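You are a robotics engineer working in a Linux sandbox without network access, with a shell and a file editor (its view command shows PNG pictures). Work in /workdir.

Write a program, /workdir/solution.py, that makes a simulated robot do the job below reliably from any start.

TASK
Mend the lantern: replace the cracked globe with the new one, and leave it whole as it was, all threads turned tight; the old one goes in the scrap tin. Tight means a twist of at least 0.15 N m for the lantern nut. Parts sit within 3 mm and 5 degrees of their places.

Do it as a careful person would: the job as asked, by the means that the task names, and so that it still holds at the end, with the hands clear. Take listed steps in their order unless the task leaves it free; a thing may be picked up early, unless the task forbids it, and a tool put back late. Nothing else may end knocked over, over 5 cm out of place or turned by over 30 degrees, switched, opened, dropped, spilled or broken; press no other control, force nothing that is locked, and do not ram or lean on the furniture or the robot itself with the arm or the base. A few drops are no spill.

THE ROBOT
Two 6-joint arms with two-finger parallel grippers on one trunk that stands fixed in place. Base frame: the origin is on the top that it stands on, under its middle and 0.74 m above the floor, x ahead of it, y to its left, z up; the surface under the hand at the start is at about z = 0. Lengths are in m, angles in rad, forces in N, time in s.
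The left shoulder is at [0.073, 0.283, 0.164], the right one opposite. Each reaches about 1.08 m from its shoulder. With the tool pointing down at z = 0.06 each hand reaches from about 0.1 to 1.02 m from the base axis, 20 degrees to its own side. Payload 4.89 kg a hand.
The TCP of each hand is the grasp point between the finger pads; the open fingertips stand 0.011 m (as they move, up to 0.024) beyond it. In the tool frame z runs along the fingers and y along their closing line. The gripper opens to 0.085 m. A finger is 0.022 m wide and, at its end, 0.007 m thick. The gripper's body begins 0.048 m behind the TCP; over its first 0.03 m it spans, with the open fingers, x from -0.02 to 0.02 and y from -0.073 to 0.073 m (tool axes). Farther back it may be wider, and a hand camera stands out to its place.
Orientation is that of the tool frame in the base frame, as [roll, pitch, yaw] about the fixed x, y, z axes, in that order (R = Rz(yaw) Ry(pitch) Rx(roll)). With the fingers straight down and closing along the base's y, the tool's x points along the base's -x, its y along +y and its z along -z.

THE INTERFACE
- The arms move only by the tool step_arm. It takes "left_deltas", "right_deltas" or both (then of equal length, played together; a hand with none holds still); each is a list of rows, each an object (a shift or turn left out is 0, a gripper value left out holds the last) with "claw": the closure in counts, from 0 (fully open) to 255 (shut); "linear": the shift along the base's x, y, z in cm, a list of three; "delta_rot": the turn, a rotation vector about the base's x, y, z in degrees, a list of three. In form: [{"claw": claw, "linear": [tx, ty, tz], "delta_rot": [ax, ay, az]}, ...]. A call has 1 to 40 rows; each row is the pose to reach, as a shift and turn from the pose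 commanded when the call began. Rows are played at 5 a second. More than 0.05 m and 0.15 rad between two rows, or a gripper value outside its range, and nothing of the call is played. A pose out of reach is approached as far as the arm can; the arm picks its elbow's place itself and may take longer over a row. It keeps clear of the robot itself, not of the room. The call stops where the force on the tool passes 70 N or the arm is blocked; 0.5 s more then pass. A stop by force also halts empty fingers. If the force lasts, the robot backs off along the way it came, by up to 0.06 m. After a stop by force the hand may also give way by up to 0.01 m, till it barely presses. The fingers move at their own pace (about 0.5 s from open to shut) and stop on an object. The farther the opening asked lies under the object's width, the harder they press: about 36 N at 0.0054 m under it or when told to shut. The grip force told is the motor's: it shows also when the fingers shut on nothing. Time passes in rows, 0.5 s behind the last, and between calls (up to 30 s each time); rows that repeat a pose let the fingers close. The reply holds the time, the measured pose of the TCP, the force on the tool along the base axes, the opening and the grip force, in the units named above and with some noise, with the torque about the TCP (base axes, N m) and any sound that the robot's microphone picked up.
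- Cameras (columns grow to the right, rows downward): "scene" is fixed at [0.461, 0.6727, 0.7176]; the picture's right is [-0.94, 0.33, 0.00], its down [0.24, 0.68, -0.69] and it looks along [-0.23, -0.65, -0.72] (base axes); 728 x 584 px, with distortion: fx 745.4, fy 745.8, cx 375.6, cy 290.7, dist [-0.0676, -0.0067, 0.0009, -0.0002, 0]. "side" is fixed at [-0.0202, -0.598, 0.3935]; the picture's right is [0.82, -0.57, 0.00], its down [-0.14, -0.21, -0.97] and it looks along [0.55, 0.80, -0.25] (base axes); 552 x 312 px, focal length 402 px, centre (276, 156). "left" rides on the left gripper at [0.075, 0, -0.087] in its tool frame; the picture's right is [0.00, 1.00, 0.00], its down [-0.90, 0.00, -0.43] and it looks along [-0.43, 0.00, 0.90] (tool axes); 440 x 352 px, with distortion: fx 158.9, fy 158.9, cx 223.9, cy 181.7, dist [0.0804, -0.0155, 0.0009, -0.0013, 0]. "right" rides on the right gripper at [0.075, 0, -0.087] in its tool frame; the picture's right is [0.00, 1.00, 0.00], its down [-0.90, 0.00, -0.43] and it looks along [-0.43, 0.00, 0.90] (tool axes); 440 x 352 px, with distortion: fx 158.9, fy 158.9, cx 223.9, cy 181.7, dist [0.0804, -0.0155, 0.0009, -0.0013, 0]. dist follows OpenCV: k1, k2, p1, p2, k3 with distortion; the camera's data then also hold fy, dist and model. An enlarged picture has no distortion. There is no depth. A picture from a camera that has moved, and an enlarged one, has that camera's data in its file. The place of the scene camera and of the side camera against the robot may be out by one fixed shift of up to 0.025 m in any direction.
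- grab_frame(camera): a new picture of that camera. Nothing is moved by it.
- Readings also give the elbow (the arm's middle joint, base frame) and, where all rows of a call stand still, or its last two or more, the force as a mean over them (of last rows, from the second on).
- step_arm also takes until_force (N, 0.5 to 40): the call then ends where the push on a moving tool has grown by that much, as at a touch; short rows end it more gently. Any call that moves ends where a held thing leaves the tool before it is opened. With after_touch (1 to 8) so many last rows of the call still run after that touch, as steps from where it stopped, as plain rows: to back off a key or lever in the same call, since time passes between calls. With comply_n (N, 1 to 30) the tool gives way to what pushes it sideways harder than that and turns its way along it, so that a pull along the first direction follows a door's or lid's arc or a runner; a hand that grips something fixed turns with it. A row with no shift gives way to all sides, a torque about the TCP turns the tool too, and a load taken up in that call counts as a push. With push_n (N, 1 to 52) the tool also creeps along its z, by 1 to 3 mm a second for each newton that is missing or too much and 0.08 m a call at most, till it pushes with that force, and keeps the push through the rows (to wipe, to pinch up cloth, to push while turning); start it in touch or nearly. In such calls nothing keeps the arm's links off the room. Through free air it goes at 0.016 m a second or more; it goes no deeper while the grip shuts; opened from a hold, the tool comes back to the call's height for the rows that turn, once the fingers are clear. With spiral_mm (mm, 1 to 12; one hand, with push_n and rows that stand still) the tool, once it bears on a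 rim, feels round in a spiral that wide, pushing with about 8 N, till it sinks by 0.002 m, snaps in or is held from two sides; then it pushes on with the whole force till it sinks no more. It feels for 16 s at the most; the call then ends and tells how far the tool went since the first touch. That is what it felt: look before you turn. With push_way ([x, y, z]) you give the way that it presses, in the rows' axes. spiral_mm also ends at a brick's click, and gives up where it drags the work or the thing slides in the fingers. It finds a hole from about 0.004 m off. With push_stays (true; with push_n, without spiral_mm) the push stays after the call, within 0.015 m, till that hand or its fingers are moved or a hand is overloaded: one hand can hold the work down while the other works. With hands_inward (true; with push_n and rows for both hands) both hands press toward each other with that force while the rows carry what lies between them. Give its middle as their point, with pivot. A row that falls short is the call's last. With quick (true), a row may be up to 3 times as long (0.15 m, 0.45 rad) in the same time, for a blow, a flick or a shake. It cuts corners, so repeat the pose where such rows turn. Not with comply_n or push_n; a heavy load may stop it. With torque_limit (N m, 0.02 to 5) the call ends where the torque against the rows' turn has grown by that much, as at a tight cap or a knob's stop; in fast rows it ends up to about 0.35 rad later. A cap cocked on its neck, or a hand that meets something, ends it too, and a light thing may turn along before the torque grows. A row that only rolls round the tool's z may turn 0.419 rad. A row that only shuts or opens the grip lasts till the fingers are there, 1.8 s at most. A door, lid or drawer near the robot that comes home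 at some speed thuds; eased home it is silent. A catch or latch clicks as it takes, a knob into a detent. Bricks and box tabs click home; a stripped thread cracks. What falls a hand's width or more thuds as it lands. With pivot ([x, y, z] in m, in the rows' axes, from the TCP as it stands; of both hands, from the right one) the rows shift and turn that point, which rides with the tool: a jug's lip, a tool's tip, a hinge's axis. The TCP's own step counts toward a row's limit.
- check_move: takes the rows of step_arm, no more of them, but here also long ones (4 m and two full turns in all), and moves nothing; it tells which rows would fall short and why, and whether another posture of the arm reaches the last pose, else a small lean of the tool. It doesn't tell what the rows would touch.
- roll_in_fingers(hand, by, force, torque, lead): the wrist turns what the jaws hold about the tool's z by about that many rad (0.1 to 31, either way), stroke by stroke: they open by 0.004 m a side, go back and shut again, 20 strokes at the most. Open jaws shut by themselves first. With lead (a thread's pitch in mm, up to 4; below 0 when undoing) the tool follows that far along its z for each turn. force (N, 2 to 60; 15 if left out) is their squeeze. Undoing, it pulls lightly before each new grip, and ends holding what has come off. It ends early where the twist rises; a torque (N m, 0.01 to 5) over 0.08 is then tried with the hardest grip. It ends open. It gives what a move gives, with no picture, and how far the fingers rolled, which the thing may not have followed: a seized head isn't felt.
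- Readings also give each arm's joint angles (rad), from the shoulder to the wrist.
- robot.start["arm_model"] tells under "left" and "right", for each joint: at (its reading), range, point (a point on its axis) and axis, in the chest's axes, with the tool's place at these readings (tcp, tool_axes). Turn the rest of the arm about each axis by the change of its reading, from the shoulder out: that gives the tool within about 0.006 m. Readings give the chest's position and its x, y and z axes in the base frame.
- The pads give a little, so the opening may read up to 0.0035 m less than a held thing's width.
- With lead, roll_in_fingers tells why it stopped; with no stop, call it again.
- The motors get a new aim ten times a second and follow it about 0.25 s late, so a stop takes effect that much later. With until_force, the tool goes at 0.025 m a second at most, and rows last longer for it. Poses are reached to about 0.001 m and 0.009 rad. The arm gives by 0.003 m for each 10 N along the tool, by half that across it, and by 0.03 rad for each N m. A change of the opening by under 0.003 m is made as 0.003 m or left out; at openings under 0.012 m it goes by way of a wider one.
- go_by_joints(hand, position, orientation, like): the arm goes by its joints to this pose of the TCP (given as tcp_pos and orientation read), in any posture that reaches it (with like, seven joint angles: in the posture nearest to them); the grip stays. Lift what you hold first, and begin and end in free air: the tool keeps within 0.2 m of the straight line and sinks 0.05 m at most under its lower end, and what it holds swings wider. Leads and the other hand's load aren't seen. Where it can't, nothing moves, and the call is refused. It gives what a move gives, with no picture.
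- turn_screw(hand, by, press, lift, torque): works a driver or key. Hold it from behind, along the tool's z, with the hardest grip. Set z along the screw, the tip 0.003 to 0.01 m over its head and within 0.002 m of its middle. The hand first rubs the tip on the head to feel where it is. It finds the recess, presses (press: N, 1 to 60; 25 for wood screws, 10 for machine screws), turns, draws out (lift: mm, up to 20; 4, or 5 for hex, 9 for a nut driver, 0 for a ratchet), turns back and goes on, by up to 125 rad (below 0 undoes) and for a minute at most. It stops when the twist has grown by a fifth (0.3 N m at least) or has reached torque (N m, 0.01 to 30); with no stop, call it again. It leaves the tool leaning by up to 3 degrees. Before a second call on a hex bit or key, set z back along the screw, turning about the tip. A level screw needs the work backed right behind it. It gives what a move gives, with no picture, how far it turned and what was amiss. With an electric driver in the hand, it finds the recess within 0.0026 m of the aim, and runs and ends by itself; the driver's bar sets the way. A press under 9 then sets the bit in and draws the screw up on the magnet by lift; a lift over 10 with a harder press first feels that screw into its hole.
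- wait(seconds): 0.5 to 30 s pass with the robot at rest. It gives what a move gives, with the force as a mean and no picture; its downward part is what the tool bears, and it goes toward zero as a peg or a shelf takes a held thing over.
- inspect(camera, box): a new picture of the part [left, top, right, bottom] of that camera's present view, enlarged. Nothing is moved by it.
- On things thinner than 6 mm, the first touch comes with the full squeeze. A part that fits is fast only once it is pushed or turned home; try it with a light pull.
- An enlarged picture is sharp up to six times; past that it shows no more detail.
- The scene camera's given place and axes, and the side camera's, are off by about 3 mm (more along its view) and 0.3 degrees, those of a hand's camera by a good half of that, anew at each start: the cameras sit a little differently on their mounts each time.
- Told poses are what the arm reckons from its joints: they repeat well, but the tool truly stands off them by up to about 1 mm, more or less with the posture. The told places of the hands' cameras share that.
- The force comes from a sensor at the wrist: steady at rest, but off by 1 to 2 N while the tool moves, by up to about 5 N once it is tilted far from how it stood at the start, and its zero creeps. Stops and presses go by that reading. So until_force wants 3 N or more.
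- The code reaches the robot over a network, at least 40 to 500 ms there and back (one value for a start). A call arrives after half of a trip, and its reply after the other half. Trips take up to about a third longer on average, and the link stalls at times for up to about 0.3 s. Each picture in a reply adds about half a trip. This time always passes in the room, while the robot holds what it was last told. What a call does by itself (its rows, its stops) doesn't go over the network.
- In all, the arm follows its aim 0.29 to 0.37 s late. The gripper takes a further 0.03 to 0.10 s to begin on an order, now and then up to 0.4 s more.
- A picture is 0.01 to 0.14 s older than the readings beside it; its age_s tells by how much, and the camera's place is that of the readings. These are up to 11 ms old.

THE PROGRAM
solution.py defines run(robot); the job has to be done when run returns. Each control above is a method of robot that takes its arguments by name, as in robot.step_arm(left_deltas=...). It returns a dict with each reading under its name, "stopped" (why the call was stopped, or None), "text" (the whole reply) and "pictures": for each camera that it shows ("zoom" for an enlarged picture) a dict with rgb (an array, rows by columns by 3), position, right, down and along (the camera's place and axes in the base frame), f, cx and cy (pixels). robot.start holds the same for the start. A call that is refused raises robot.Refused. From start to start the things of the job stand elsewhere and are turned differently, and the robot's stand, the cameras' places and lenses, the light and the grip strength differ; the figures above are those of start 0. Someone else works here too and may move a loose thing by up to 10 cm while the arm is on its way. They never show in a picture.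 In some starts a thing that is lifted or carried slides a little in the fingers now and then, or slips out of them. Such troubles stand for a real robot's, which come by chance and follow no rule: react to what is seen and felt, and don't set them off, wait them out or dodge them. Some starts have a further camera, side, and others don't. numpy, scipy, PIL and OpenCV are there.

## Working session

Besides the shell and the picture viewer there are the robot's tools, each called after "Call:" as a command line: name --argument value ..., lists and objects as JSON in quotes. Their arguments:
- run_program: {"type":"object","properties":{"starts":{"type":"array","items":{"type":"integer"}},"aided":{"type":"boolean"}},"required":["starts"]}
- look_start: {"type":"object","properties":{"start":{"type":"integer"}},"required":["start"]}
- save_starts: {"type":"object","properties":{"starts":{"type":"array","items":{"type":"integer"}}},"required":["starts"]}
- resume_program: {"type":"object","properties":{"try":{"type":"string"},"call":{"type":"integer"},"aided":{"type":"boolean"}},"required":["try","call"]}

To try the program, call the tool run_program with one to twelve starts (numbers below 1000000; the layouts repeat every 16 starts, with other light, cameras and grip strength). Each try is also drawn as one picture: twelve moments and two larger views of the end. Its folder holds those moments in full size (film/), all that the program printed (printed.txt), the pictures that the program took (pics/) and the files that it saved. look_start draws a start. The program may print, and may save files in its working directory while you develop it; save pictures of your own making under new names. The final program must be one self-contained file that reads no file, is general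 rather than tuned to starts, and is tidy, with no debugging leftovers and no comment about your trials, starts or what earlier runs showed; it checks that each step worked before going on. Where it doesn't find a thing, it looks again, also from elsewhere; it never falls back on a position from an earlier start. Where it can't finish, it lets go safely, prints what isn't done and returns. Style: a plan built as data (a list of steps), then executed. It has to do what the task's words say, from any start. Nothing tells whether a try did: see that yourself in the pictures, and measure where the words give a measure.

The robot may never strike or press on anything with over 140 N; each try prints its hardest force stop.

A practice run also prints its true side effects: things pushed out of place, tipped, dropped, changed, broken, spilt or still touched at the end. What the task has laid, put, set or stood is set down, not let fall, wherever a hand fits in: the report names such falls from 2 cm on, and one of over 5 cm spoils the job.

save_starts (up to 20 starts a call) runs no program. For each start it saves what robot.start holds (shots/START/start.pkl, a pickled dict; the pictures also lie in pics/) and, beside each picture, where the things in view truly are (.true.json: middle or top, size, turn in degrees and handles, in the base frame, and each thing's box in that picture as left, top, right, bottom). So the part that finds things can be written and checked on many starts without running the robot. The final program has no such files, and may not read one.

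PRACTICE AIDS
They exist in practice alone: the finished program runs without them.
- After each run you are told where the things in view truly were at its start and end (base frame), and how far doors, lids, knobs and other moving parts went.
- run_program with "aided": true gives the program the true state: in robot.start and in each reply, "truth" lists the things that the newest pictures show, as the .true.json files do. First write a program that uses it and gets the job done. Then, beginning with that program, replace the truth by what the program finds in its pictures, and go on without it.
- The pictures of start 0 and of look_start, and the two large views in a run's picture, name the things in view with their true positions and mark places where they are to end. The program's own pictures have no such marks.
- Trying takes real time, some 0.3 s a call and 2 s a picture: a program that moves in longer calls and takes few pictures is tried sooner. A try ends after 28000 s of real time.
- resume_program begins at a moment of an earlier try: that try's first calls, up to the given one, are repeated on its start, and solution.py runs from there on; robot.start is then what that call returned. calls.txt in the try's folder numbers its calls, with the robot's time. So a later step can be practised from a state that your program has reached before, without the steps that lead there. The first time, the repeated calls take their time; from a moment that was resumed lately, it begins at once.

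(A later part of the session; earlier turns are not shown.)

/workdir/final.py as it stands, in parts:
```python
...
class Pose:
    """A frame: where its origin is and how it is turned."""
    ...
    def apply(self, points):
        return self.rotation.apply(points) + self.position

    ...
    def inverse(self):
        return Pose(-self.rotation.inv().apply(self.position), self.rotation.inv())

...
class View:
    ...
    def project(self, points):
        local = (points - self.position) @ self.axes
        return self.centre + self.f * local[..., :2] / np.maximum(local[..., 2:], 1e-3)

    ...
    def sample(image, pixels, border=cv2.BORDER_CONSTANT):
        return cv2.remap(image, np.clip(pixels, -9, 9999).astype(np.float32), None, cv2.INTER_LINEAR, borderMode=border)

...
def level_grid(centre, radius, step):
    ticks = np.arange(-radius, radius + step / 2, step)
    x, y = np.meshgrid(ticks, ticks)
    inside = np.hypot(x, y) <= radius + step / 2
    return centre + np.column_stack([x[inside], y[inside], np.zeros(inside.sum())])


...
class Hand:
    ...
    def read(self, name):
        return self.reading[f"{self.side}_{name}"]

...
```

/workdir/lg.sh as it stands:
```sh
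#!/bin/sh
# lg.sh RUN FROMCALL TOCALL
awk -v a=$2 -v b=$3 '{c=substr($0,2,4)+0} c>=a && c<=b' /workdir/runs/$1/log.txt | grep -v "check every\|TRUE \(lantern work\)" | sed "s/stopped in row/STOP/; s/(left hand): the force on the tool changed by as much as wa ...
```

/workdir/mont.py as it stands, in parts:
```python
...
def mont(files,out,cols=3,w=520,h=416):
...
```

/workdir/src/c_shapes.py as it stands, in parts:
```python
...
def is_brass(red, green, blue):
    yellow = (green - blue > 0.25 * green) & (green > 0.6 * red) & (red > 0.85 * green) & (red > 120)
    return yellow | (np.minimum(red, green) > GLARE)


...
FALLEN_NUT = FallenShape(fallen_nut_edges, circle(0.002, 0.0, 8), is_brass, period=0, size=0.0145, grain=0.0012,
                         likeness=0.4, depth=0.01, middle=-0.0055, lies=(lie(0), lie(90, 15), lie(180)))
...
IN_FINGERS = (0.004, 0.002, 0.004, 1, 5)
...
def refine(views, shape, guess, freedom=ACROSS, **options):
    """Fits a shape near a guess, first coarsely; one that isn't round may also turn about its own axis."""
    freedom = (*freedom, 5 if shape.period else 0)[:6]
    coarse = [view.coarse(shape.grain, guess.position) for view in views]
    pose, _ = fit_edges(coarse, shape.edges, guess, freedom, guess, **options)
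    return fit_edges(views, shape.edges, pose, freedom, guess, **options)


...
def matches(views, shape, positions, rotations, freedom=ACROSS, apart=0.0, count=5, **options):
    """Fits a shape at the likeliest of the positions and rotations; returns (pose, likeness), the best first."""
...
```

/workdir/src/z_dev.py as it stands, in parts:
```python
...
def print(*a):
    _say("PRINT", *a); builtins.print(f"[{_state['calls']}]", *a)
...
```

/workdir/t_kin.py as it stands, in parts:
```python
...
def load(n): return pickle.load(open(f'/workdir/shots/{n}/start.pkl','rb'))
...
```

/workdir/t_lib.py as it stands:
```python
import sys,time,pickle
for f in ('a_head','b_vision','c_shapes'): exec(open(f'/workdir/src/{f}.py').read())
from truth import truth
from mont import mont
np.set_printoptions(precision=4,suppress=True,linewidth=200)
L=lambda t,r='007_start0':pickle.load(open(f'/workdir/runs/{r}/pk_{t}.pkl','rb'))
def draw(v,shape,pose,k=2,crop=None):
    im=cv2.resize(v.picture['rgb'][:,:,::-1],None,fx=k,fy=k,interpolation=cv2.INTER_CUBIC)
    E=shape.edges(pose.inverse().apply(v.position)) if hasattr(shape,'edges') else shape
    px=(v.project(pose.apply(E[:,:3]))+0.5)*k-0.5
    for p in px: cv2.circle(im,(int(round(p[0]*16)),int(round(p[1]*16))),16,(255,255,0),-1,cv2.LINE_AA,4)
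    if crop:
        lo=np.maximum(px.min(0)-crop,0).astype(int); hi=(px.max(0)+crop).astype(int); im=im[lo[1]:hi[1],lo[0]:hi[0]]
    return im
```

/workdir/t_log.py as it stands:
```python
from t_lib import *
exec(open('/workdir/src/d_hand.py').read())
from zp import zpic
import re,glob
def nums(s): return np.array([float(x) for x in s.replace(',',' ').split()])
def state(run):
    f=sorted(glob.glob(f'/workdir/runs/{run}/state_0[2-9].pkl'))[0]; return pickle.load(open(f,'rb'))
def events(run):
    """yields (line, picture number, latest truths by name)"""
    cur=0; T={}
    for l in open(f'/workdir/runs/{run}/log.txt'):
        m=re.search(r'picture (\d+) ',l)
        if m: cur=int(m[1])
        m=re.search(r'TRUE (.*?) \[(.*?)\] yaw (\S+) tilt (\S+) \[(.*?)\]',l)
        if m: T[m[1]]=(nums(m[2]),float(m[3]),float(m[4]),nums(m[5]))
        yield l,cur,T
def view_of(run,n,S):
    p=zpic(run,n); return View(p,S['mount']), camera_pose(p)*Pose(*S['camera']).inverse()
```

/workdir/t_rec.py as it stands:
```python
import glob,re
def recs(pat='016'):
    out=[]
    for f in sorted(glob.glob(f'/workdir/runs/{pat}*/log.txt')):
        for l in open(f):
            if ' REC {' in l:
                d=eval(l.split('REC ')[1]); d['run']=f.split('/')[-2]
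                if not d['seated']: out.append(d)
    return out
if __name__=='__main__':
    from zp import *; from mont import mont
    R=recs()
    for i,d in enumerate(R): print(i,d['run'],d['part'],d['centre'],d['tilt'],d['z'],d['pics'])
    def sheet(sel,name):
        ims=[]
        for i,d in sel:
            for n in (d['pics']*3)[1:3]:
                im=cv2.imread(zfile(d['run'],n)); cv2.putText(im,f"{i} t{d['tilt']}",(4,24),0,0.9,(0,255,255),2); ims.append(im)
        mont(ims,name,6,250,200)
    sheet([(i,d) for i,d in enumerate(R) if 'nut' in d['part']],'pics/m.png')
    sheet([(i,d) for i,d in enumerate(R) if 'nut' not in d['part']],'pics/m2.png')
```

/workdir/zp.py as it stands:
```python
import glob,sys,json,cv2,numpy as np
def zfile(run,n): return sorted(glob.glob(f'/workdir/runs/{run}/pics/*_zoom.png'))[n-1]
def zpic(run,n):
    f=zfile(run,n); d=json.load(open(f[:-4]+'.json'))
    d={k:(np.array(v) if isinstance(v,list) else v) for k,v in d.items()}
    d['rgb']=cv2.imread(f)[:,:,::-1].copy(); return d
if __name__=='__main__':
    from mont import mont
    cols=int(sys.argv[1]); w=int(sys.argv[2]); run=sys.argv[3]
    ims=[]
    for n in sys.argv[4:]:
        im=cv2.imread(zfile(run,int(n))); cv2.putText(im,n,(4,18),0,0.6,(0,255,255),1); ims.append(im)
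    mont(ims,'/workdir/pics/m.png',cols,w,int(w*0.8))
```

```bash
cd /workdir && python3 - <<'E'
from zp import *; from mont import mont
ims=[]
for r,n in [('021_start2',50),('021_start2',51),('021_start2',53),('021_start6',116),('021_start6',117),('021_start6',118)]:
    im=cv2.imread(zfile(r,n)); cv2.putText(im,f"{r} {n}",(4,18),0,0.6,(0,255,255),1); ims.append(im)
mont(ims,'pics/m.png',3,440,352)
E
./lg.sh 021_start5 240 282 | cut -c1-170 | grep -v "   check \|examine\|locate"
```

```text
[ 240 605.4] picture 80 [144, 168, 303, 295]
[ 240 605.4] check_grip -> None ([-0.0001 0.0003 0.0069] y45.0 t0.3)
[ 241 607.5] arm 2 [0.3538, 0.2351, 0.1348] yaw -122.6 F [0.3, -0.1, 0.7] Mz 0.06 w 0.0851 g 0.0 
[ 242 610.9] arm 12 uf [0.3532, 0.2349, 0.1902] yaw -122.6 F [0.0, 0.3, 0.2] Mz 0.0 w 0.0851 g 0.0 
[ 242 610.9] set_down ([0.353 0.2347 0.142 ] y-122.8 t0.0) -122.7525 0.0100 -> None 
[ 243 613.0] arm 6 [0.3533, 0.2354, 0.255] yaw -122.6 F [0.4, 0.2, 0.1] Mz 0.03 w 0.0851 g 0.1 
[ 244 614.7] arm 4 [0.3129, 0.1723, 0.2801] yaw -123.0 F [0.2, 0.5, 0.2] Mz 0.03 w 0.0851 g 0.0 
[ 245 614.7] picture 81 [112, 15, 334, 193]
[ 245 614.7] spot lantern . -> True ([0.353 0.2347 0. ] y-122.7 t0.0) [0.7, 0.39, 0.33]
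[ 246 614.7] picture 82 [177, 67, 269, 140]
[ 246 614.7] spot new globe . -> True ([0.3534 0.2345 0.142 ] y-122.7 t0.0) [0.67, 0.67, 0.31]
[ 246 614.7] stands_at new globe [0.353 0.2347 0.142 ] 0.0030 -> True 
[ 246 614.7] STEP put the hood back cpu 37
[ 247 614.7] roomy_pose hood [0.4448 0.3414 0.0635] [0.2688] -> ([0.4448 0.3414 0.0635] y0.3 t0.0) 
[ 248 620.9] arm 19 [0.4453, 0.3422, 0.2549] yaw 0.2 F [-0.3, 0.0, 0.7] Mz 0.02 w 0.0851 g 0.1 
[ 249 623.5] arm 8 [0.4456, 0.3416, 0.1181] yaw 0.1 F [0.2, 0.7, 0.6] Mz 0.04 w 0.0851 g 0.0 
[ 250 625.0] arm 2 [0.4456, 0.3416, 0.1181] yaw 0.1 F [0.0, 0.6, 0.8] Mz 0.03 w 0.0563 g 0.0 
[ 251 625.0] picture 83 [145, 108, 301, 233]
[ 251 625.0] spot hood . -> True ([0.4449 0.3414 0.016 ] y90.3 t0.0) [0.8, 0.79, 0.79]
[ 252 626.9] arm 2 [0.4453, 0.3417, 0.1088] yaw 0.1 F [0.6, 0.4, 1.0] Mz 0.03 w 0.0563 g 0.1 
[ 252 626.9] TRUE lantern hood [0.382, 0.397, 0.038] yaw -89.0 tilt 0 [0.012, 0.064]
[ 253 630.0] arm 11 uf [0.4452, 0.3419, 0.0638] yaw 0.1 F [0.7, 1.1, 1.0] Mz 0.03 w 0.0563 g 0.1 
[ 253 630.0] TRUE lantern hood [0.375, 0.402, 0.038] yaw -88.0 tilt 0 [0.012, 0.064]
[ 254 630.0] picture 84 [136, 121, 311, 261]
[ 254 630.0] spot hood . 0.0060 -> False ([0.4449 0.3414 0.016 ] y90.3 t0.0) [0.07, 0.06, 0.05]
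[ 254 630.0] PRINT Trying to put the hood back: the hood isn't between the fingers.
[ 255 631.7] arm 1 [0.4452, 0.3419, 0.0638] yaw 0.1 F [0.7, 1.1, 0.9] Mz 0.02 w 0.0563 g 0.1 
[ 256 633.0] RARM 2 [0.5004, -0.4498, 0.3796] yaw -0.1 F [0.1, 0.3, -0.2] Mz -0.04 w 0.0851 g 0.2 
[ 257 634.5] arm 2 [0.4451, 0.3419, 0.0638] yaw 0.1 F [1.0, 0.9, 0.9] Mz 0.03 w 0.0685 g 0.0 
[ 258 638.3] arm 14 [0.4449, 0.3418, 0.2552] yaw 0.1 F [0.0, 0.2, 0.3] Mz 0.01 w 0.0685 g 0.1 
[ 258 638.3] recover [] -> None 
[ 259 638.3] roomy_pose hood [0.4449 0.3414 0.0635] [0.3016] -> ([0.4449 0.3414 0.0635] y0.3 t0.0) 
[ 260 641.1] arm 8 [0.4452, 0.3416, 0.1185] yaw 0.1 F [0.6, -0.3, 1.0] Mz 0.04 w 0.0685 g 0.0 
[ 261 642.8] arm 2 [0.4447, 0.3423, 0.1183] yaw 0.1 F [0.4, -0.3, 1.3] Mz 0.04 w 0.0563 g 0.1 
[ 262 642.8] picture 85 [145, 108, 301, 233]
[ 262 642.8] spot hood . -> False ([0.4449 0.3414 0.016 ] y90.3 t0.0) [0.08, 0.07, 0.07]
[ 263 647.2] arm 15 [0.4448, 0.3422, 0.379] yaw 0.1 F [0.5, 0.4, 0.6] Mz 0.03 w 0.0563 g 0.0 
[ 264 647.2] picture 86 [123, 59, 322, 218]
[ 264 647.2] spot hood . -> False ([0.4449 0.3414 0.016 ] y90.3 t0.0) [0.11, 0.1, 0.1]
[ 264 647.2] spot hood . 0.1300 180 -> True ([0.3747 0.4013 0.016 ] y92.2 t0.0) [0.92, 0.92, 0.92]
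[ 264 647.2] search hood -> None 
[ 265 647.2] roomy_pose hood [0.3747 0.4013 0.0635] [2.1513] -> ([0.3747 0.4013 0.0635] y2.2 t0.0) 
[ 266 651.9] arm 7 [0.3756, 0.4018, 0.2553] yaw 2.1 F [0.1, 0.2, 0.9] Mz 0.02 w 0.0563 g 0.0 
[ 267 654.3] arm 8 [0.3751, 0.401, 0.1185] yaw 2.1 F [0.5, 0.3, 0.5] Mz 0.04 w 0.0563 g 0.0 
[ 268 655.8] arm 2 [0.3751, 0.4011, 0.1187] yaw 2.1 F [0.3, 0.3, 0.4] Mz 0.03 w 0.0563 g 0.0 
[ 269 655.8] picture 87 [146, 108, 301, 233]
[ 269 655.8] spot hood . -> True ([0.3745 0.4018 0.016 ] y92.2 t0.0) [0.82, 0.82, 0.82]
[ 270 657.7] arm 2 [0.3745, 0.4023, 0.1083] yaw 2.1 F [-0.6, 0.6, 0.7] Mz 0.05 w 0.0563 g 0.1 
[ 271 660.6] arm 10 uf [0.3748, 0.4025, 0.063] yaw 2.1 F [0.4, -0.1, 0.5] Mz 0.04 w 0.0563 g 0.0 
[ 272 660.6] picture 88 [135, 121, 311, 262]
[ 272 660.6] spot hood . 0.0060 -> True ([0.3743 0.4022 0.016 ] y92.0 t0.0) [0.54, 0.53, 0.22]
[ 272 660.6] measure hood -> None ([0.3743 0.4022 0.016 ] y92.0 t0.0)
[ 273 662.5] arm 2 [0.3748, 0.4025, 0.0631] yaw 2.1 F [0.4, -0.3, 0.7] Mz 0.04 w 0.0563 g 0.2 
[ 274 664.7] arm 2 [0.3747, 0.4024, 0.063] yaw 2.1 F [-0.9, 0.8, 3.4] Mz -0.04 w 0.0378 g 38.3 
[ 274 664.7] TRUE lantern hood [0.375, 0.403, 0.038] yaw -88.0 tilt 0 [0.012, 0.064]
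[ 274 664.7] TRUE scrap tin [0.384, -0.007, 0.024] yaw -90.0 tilt 0 [0.012, 0.037]
[ 275 664.7] picture 89 [136, 121, 311, 262]
[ 275 664.7] close_on hood -> None ([ 0.0001 0.0003 -0.0471] y90.0 t0.0)
[ 276 667.3] arm 6 [0.3746, 0.4024, 0.1259] yaw 2.1 F [0.3, 0.0, -0.1] Mz 0.01 w 0.0378 g 39.1 
[ 276 667.3] TRUE lantern hood [0.375, 0.403, 0.101] yaw -88.0 tilt 0 [0.075, 0.127]
[ 277 668.9] arm 3 [0.3769, 0.4025, 0.1256] yaw 2.4 tilt 9 F [0.4, 0.9, -1.3] Mz 0.06 w 0.0378 g 39.1 
[ 277 668.9] TRUE lantern hood [0.374, 0.404, 0.101] yaw -88.0 tilt 9 [0.067, 0.135]
[ 277 668.9] DROP hood 0.061931558699283254 9.239782449851877
[ 278 670.4] arm 2 [0.3769, 0.4024, 0.1256] yaw 2.4 tilt 9 F [0.5, 0.9, -0.1] Mz 0.04 w 0.048 g 0.2 
[ 278 670.4] TRUE lantern hood [0.372, 0.406, 0.038] yaw -89.0 tilt 0 [0.012, 0.064]
[ 280 676.1] arm 10 [0.3748, 0.4027, 0.2498] yaw 2.1 F [0.5, -0.1, 0.6] Mz 0.02 w 0.048 g 0.1 
[ 281 677.7] arm 2 [0.3748, 0.4027, 0.2497] yaw 2.1 F [0.4, 0.0, 0.7] Mz 0.02 w 0.0301 g 0.1 
[ 281 677.7] PRINT Trying to put the hood back: (test) the thing left the tool.
[ 282 678.8] arm 1 [0.3748, 0.4027, 0.2497] yaw 2.1 F [0.4, 0.0, 0.5] Mz 0.01 w 0.0301 g 0.1 
```

View /workdir/pics/m.png

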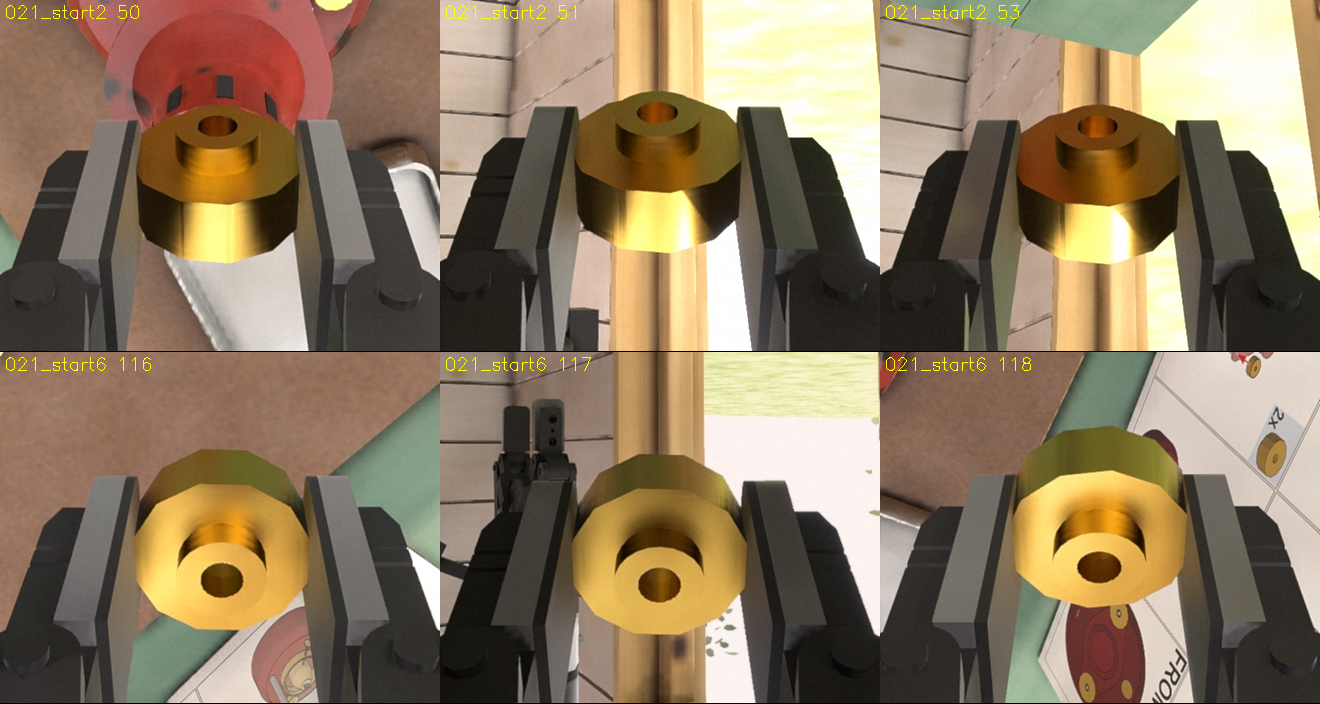

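```bash
cd /workdir && cat > t_top.py <<'E'
from t_log import *
exec(open('/workdir/src/e_job.py').read())
ims=[]
for run,n,pitch in [('021_start2',50,90),('021_start2',51,90),('021_start2',53,90),('021_start6',116,180),('021_start6',117,180),('021_start6',118,180)]:
    S=state(run); view,hand=view_of(run,n,S)
    shape=FALLEN_NUT
    expected=hand*Pose(np.array([0,0,-0.02]),Rotation.from_euler('y',pitch,degrees=True))
    slides = level_grid(np.zeros(3), 0.016, shape.grain)[:, [0, 2, 1]]
    swings = [Rotation.from_rotvec(hand.rotation.apply([0, pitch, 0]), degrees=True) for pitch in range(-24, 25, 3)]
    rotations = [swing * expected.rotation for swing in swings]
    found = matches([view], shape, expected.position + hand.rotation.apply(slides), rotations, IN_FINGERS, axes=hand.rotation)
    loc=refine([view],shape,expected,IN_FINGERS,axes=hand.rotation)
    f=lambda s:f"{np.round((hand.inverse()*s[0]).position*1000,1)} t{(hand.inverse()*s[0]).tilt:.0f} q{s[1]:.2f}"
    print(run,n,'local',f(loc),'|',' '.join(map(f,found[:3])))
    ims+= [draw(view,shape,loc[0],1),draw(view,shape,found[0][0],1)]
mont(ims,'pics/m.png',4,440,352)
E
python3 t_top.py
```

```text
021_start2 50 local [  0.1   0.  -19.9] t90 q0.64 | [  0.    0.  -19.8] t90 q0.64 [  4.    0.2 -21.8] t121 q0.33 [  7.4   0.1 -23.9] t115 q0.32
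021_start2 51 local [  0.1   0.  -19.9] t90 q0.65 | [  0.1   0.  -20. ] t90 q0.65 [  0.2   0.  -20. ] t90 q0.65 [  0.1   0.  -19.8] t90 q0.65
021_start2 53 local [  0.    0.  -19.9] t91 q0.66 | [ -0.    0.  -19.8] t91 q0.66 [  0.    0.  -19.9] t91 q0.66 [  0.1   0.1 -20. ] t91 q0.65
021_start6 116 local [  0.5   0.3 -20.5] t179 q0.77 | [  0.7   0.5 -21.7] t163 q0.39 [  0.4   0.6 -21.3] t160 q0.38 [  6.2   0.7 -24.4] t162 q0.36
021_start6 117 local [  0.6   0.3 -20.6] t179 q0.73 | [  0.6   0.3 -20.7] t179 q0.73 [  0.6   0.3 -20.7] t179 q0.73 [  0.6   0.3 -20.6] t179 q0.73
021_start6 118 local [ -2.1   0.4 -20.7] t178 q0.43 | [ -3.5   0.2 -20.7] t172 q0.69 [ -3.4   0.2 -20.9] t172 q0.69 [ -3.4   0.2 -20.8] t172 q0.69
```

View /workdir/pics/m.png

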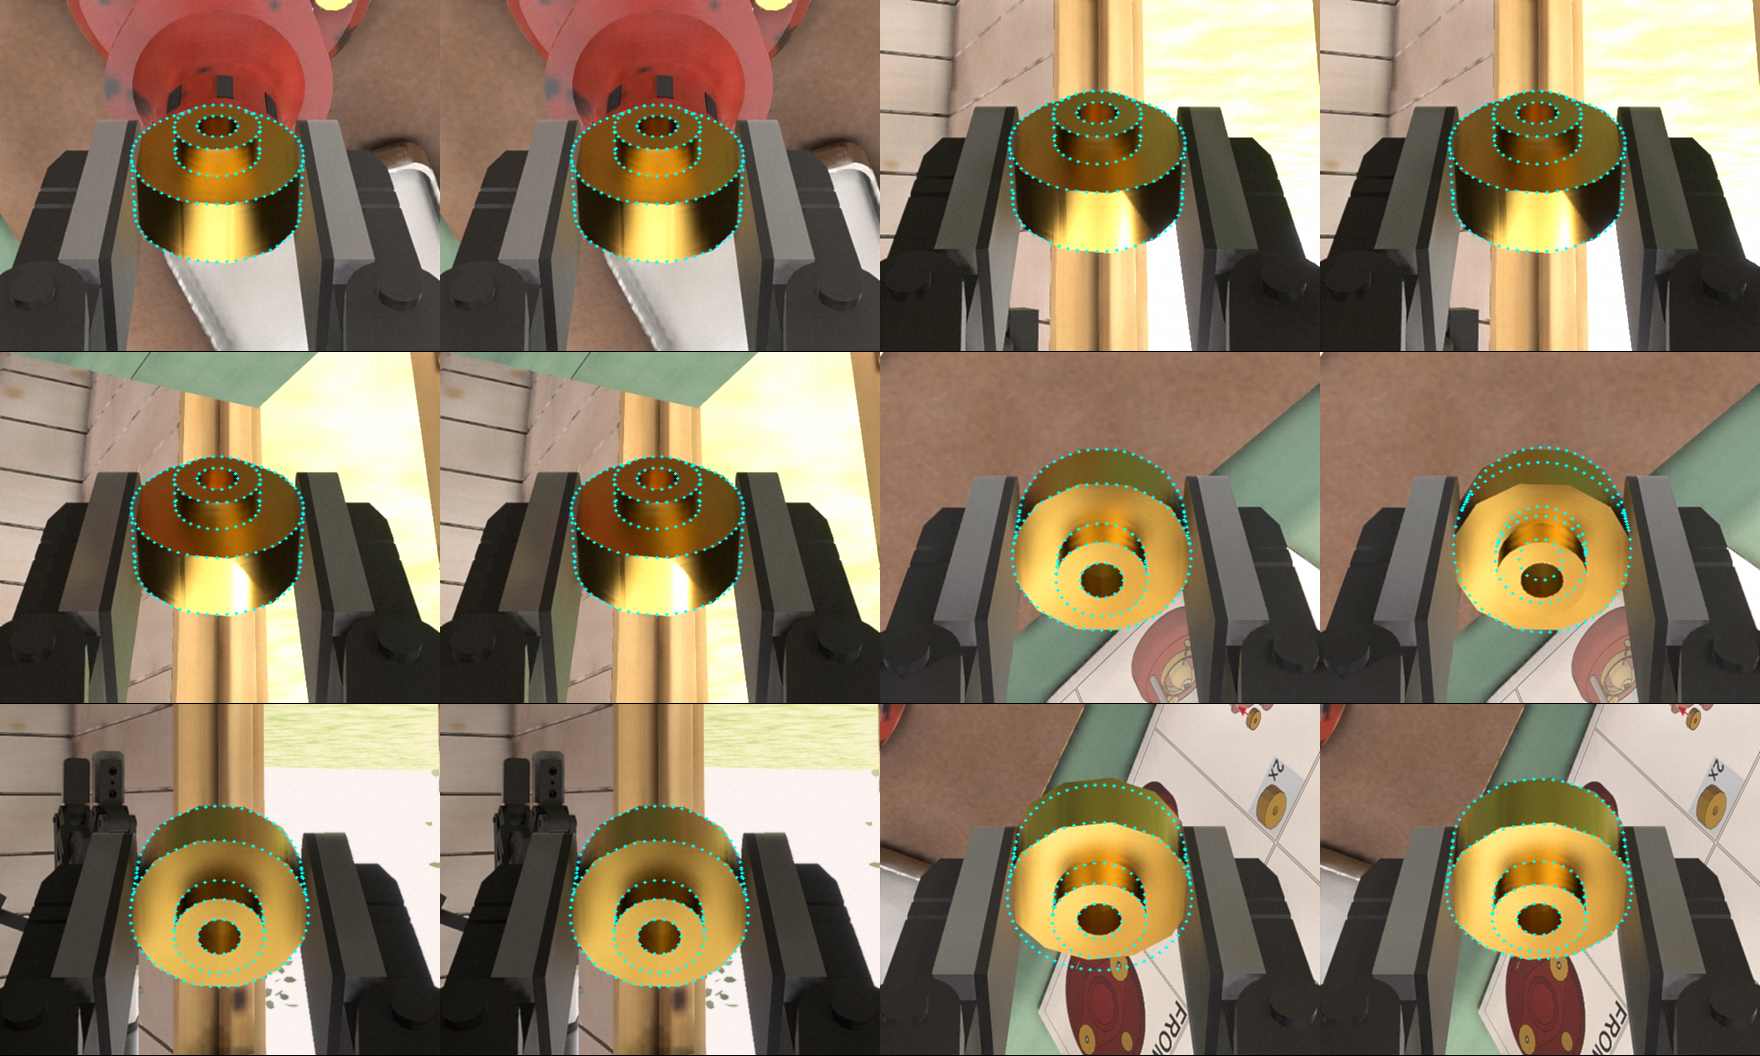

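```bash
cd /workdir && cat > t_col.py <<'E'
from t_log import *
from t_rec import recs
R=recs()
def show(tag,V,c):
    ball=np.array([p for p in np.mgrid[-1:2,-1:2,-1:2].reshape(3,-1).T])*0.004
    out=[]
    for v in V:
        col=v.sample(v.colour,v.project(c+ball)[None])[0]; r,g,b=col.T
        out.append(f"{np.median(col,0).round().astype(int)} br{is_brass(r,g,b).mean():.1f} w{(b<0.62*np.minimum(r,g/0.8)).mean():.1f} s{(b<0.8*g).mean():.1f}")
    print(tag,' | '.join(out))
for i,d in enumerate(R):
    if 'nut' not in d['part']: continue
    S=pickle.load(open(f'runs/{d["run"]}/state_02.pkl','rb'))
    show(f"{i} t{d['tilt']}",[view_of(d['run'],n,S)[0] for n in d['pics'][1:]],np.array(d['centre']))
for run,pics,c in [('021_start1',(56,57,58),[0.3664,-0.1057,0.0164]),('021_start1',(59,60,61),[0.3648,-0.109,-0.0033]),('021_start1',(50,51,52),[0.3554,0.0119,0.0613]),('021_start2',(47,48,49),[0.3541,0.0759,0.1603])]:
    S=state(run); show(run,[view_of(run,n,S)[0] for n in pics],np.array(c))
E
python3 t_col.py; grep -h how_it_lies runs/021*/log.txt | cut -c1-150
```

```text
0 t0 [200 166  79] br0.8 w0.9 s1.0 | [238 225 135] br0.9 w0.8 s1.0 | [218 209 131] br0.8 w0.6 s1.0
1 t90 [208 175  84] br1.0 w1.0 s1.0 | [227 197 100] br1.0 w1.0 s1.0 | [220 202 113] br0.9 w0.9 s1.0
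3 t0 [222 191  95] br0.9 w1.0 s1.0 | [252 244 148] br1.0 w0.7 s1.0 | [254 253 153] br1.0 w0.6 s1.0
4 t90 [227 192  90] br1.0 w1.0 s1.0 | [241 197  92] br0.9 w1.0 s1.0 | [246 208  99] br0.9 w0.9 s1.0
5 t90 [236 200  94] br1.0 w1.0 s1.0 | [253 218 106] br1.0 w1.0 s1.0 | [255 232 128] br0.9 w1.0 s1.0
6 t0 [254 217 103] br0.9 w0.9 s0.9 | [254 253 150] br0.9 w0.8 s1.0 | [253 254 178] br0.9 w0.1 s1.0
7 t0 [245 196  90] br0.8 w0.9 s0.9 | [254 242 141] br0.9 w1.0 s1.0 | [254 254 163] br0.9 w0.3 s1.0
11 t90 [233 202 105] br1.0 w1.0 s1.0 | [229 207 117] br1.0 w1.0 s1.0 | [244 228 137] br1.0 w0.9 s1.0
12 t180 [199 166  86] br0.9 w0.9 s0.9 | [222 206 124] br0.8 w0.7 s1.0 | [216 194 125] br0.8 w0.7 s1.0
15 t90 [250 208 103] br1.0 w1.0 s1.0 | [252 220 122] br1.0 w1.0 s1.0 | [248 213 113] br1.0 w1.0 s1.0
16 t180 [250 204 101] br0.9 w1.0 s1.0 | [253 244 154] br0.8 w0.5 s1.0 | [254 254 169] br0.9 w0.3 s1.0
19 t90 [252 216 110] br1.0 w1.0 s1.0 | [232 203 107] br1.0 w1.0 s1.0 | [250 222 117] br1.0 w1.0 s1.0
20 t0 [180 145  65] br0.9 w1.0 s1.0 | [238 214 118] br0.7 w1.0 s1.0 | [238 219 125] br0.8 w1.0 s1.0
24 t0 [189 159  77] br0.8 w0.9 s0.9 | [255 255 165] br0.8 w0.2 s0.9 | [255 255 171] br0.9 w0.2 s0.9
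25 t90 [208 168  78] br1.0 w1.0 s1.0 | [248 213 115] br0.9 w1.0 s1.0 | [230 187  90] br1.0 w1.0 s1.0
021_start1 [125 124 115] br0.0 w0.0 s0.0 | [137 136 130] br0.0 w0.0 s0.0 | [110 110 105] br0.0 w0.0 s0.0
021_start1 [184 188 187] br0.0 w0.0 s0.0 | [219 223 223] br0.6 w0.0 s0.0 | [212 215 214] br0.3 w0.0 s0.0
021_start1 [157  92  89] br0.0 w0.1 s0.1 | [169 103  53] br0.5 w0.7 s0.7 | [192 165 158] br0.4 w0.0 s0.0
021_start2 [254 242 129] br1.0 w1.0 s1.0 | [254 254 131] br1.0 w0.8 s1.0 | [255 246 126] br1.0 w0.8 s1.0
[ 160  395.7]     how_it_lies [0.3434 0.0994 0.1736] -> ([0.3429 0.0994 0.173 ] y93.4 t0.1) q 0.44 cpu 29
[ 219  512.1]     how_it_lies [ 0.3296 -0.097   0.061 ] -> ([ 0.3293 -0.0978  0.0614] y-2.9 t0.1) q 0.54 cpu 35
[ 245  551.5]     how_it_lies [0.3531 0.224  0.057 ] -> ([0.3516 0.2233 0.0576] y-4.1 t1.0) q 0.46 cpu 38
[ 317  669.5]     how_it_lies [ 0.2247 -0.0076  0.0225] -> ([ 0.2245 -0.0077  0.0217] y-1.0 t3.2) q 0.62 cpu 45
[ 479 1032.9]     how_it_lies [ 0.3293 -0.0978  0.0614] -> ([ 0.3294 -0.0974  0.0614] y-2.6 t0.3) q 0.50 cpu 56
[ 144  391.0]     how_it_lies [0.3894 0.0362 0.1635] -> ([0.3886 0.0324 0.1417] y-0.4 t10.0) q 0.16 cpu 29
[ 152  411.7]     how_it_lies [0.3564 0.0105 0.0538] -> ([0.3554 0.0119 0.0613] y46.0 t84.2) q 0.17 cpu 37
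[ 159  424.2]     how_it_lies [ 0.3044 -0.166   0.0143] -> ([ 0.2938 -0.1663  0.0166] y86.8 t92.2) q 0.28 cpu 40
[ 165  434.5]     how_it_lies [ 0.3762 -0.0973  0.0147] -> ([ 0.3664 -0.1057  0.0164] y177.0 t91.9) q 0.40 cpu 43
[ 180  458.5]     how_it_lies [ 0.3664 -0.1057  0.0164] -> ([ 0.3648 -0.109  -0.0033] y-3.1 t90.3) q 0.50 cpu 46
[ 195  484.9]     how_it_lies [ 0.3648 -0.109  -0.0033] -> ([ 0.3661 -0.1089 -0.0048] y-3.0 t90.6) q 0.54 cpu 48
[ 210  510.7]     how_it_lies [ 0.3661 -0.1089 -0.0048] -> ([ 0.3553 -0.1049 -0.013 ] y177.0 t89.8) q 0.49 cpu 51
[ 225  536.2]     how_it_lies [ 0.3553 -0.1049 -0.013 ] -> ([ 0.3564 -0.1052  0.0079] y176.9 t90.6) q 0.39 cpu 55
[ 234  559.2]     how_it_lies [ 0.3    -0.1672  0.0242] -> ([ 0.2944 -0.1655  0.0223] y86.7 t91.6) q 0.31 cpu 62
[ 240  570.3]     how_it_lies [ 0.3911 -0.0298  0.0404] -> ([ 0.3855 -0.0337  0.0197] y43.3 t90.2) q 0.23 cpu 65
[ 246  580.9]     how_it_lies [ 0.3878 -0.0371  0.1642] -> ([ 0.3833 -0.0397  0.1433] y29.6 t90.0) q 0.36 cpu 68
[ 252  592.1]     how_it_lies [ 0.3515 -0.0474  0.1358] -> ([ 0.3498 -0.0496  0.1223] y-28.0 t90.0) q 0.33 cpu 70
[ 258  605.5]     how_it_lies [0.4379 0.0179 0.0143] -> ([0.4338 0.0065 0.04  ] y-76.3 t84.9) q 0.19 cpu 73
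[ 264  616.1]     how_it_lies [ 0.3538 -0.0273  0.1598] -> ([ 0.354  -0.0339  0.15  ] y-47.5 t90.7) q 0.24 cpu 75
[ 270  630.3]     how_it_lies [ 0.3541 -0.0288  0.0704] -> ([ 0.3557 -0.0359  0.0828] y-46.9 t90.0) q 0.33 cpu 78
[ 276  642.0]     how_it_lies [ 0.3902 -0.03    0.067 ] -> ([ 0.3813 -0.0301  0.0405] y-135.7 t90.0) q 0.32 cpu 81
[ 284  662.5]     how_it_lies [0.4031 0.0587 0.1374] -> ([0.3912 0.0589 0.1298] y-34.6 t86.0) q 0.25 cpu 89
[ 290  673.4]     how_it_lies [0.3834 0.0046 0.1484] -> ([ 0.3791 -0.0027  0.129 ] y0.4 t12.2) q 0.27 cpu 91
[ 296  684.5]     how_it_lies [ 0.3773 -0.0166  0.071 ] -> ([ 0.3844 -0.0262  0.0665] y-152.7 t90.9) q 0.23 cpu 94
[ 302  696.6]     how_it_lies [0.446  0.0406 0.0113] -> ([0.443  0.0458 0.0243] y-12.4 t89.7) q 0.66 cpu 97
[ 317  727.0]     how_it_lies [0.443  0.0458 0.0243] -> ([0.4431 0.0458 0.0247] y-12.2 t90.1) q 0.69 cpu 100
[ 332  758.2]     how_it_lies [0.4431 0.0458 0.0247] -> ([0.4433 0.0456 0.0253] y-12.2 t89.8) q 0.68 cpu 103
[ 136  333.2]     how_it_lies [0.365  0.0908 0.1639] -> ([0.3566 0.0824 0.1606] y-0.4 t12.3) q 0.21 cpu 19
[ 144  355.8]     how_it_lies [0.3522 0.0762 0.1744] -> ([0.3541 0.0759 0.1603] y-23.0 t89.0) q 0.58 cpu 28
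[ 256  564.2]     how_it_lies [ 0.3202 -0.1476  0.061 ] -> ([ 0.3206 -0.1475  0.0606] y-1.3 t0.6) q 0.57 cpu 37
[ 283  602.6]     how_it_lies [0.3923 0.1879 0.057 ] -> ([0.3965 0.1901 0.0571] y1.2 t2.0) q 0.55 cpu 40
[ 524 1046.2]     how_it_lies [ 0.3206 -0.1475  0.0606] -> ([ 0.3203 -0.1496  0.0613] y-0.1 t3.1) q 0.48 cpu 54
[ 134  343.5]     how_it_lies [0.3993 0.2614 0.1637] -> ([0.3987 0.2584 0.1433] y-0.4 t10.5) q 0.19 cpu 20
[ 142  359.8]     how_it_lies [0.3676 0.2324 0.0477] -> ([0.3689 0.229  0.0449] y-1.9 t21.0) q 0.20 cpu 24
[ 148  370.3]     how_it_lies [0.3575 0.24   0.1387] -> ([0.3674 0.2345 0.1126] y48.7 t90.4) q 0.25 cpu 27
[ 154  382.4]     how_it_lies [0.5194 0.3752 0.0218] -> ([0.5283 0.3776 0.0132] y-112.0 t90.4) q 0.64 cpu 31
[ 244  544.5]     how_it_lies [0.3865 0.2154 0.097 ] -> ([0.3866 0.2173 0.0973] y3.2 t3.2) q 0.46 cpu 38
[ 278  605.7]     how_it_lies [0.3511 0.0144 0.061 ] -> ([0.3521 0.0145 0.0618] y0.2 t0.8) q 0.55 cpu 42
[ 160  434.9]     how_it_lies [0.3525 0.2347 0.1736] -> ([0.3532 0.2347 0.1731] y57.8 t0.3) q 0.47 cpu 29
[ 219  563.6]     how_it_lies [ 0.3826 -0.0066  0.061 ] -> ([ 0.3833 -0.008   0.0604] y-4.8 t0.2) q 0.54 cpu 35
[ 291  693.6]     how_it_lies [0.3742 0.4024 0.042 ] -> ([0.3717 0.4054 0.041 ] y90.8 t0.2) q 0.58 cpu 53
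[ 511 1199.9]     how_it_lies [ 0.3833 -0.008   0.0604] -> ([ 0.3833 -0.008   0.0609] y3.5 t0.2) q 0.56 cpu 66
[  77  184.9]     how_it_lies [ 0.2752 -0.0217  0.1636] -> ([ 0.2746 -0.0225  0.1633] y-0.3 t1.1) q 0.75 cpu 18
[ 234  538.2]     how_it_lies [ 0.3361 -0.1547  0.061 ] -> ([ 0.3364 -0.1561  0.0611] y-2.6 t0.8) q 0.55 cpu 31
[ 310  654.4]     how_it_lies [0.3933 0.2757 0.0225] -> ([0.3948 0.2792 0.0049] y0.0 t3.1) q 0.07 cpu 37
[ 318  675.9]     how_it_lies [0.4159 0.3083 0.023 ] -> ([0.4147 0.3096 0.0164] y-2.6 t179.6) q 0.64 cpu 44
[ 334  707.9]     how_it_lies [0.4147 0.3096 0.0164] -> ([0.4272 0.3121 0.0044] y-0.6 t16.5) q 0.12 cpu 47
[ 342  727.0]     how_it_lies [0.3222 0.282  0.0229] -> ([0.3202 0.2825 0.0165] y-0.6 t177.5) q 0.67 cpu 52
[ 393  841.5]     how_it_lies [ 0.3848 -0.0024  0.0225] -> ([0.3888 0.0092 0.014 ] y0.1 t4.5) q 0.06 cpu 57
[ 402  860.3]     how_it_lies [ 0.281  -0.1873  0.0159] -> ([ 0.2697 -0.1835  0.0227] y88.0 t92.9) q 0.28 cpu 64
[ 408  872.1]     how_it_lies [ 0.4975 -0.1078  0.0131] -> ([ 0.4979 -0.108   0.0096] y-0.2 t0.8) q 0.77 cpu 67
[ 423  899.3]     how_it_lies [ 0.4979 -0.108   0.0096] -> ([ 0.4978 -0.1079  0.0097] y-10.2 t0.2) q 0.75 cpu 71
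[ 438  926.6]     how_it_lies [ 0.4978 -0.1079  0.0097] -> ([ 0.4977 -0.108   0.0101] y-1.8 t1.9) q 0.69 cpu 74
[ 610 1291.9]     how_it_lies [ 0.3364 -0.1561  0.0611] -> ([ 0.3365 -0.1577  0.0608] y-4.9 t0.4) q 0.55 cpu 85
```

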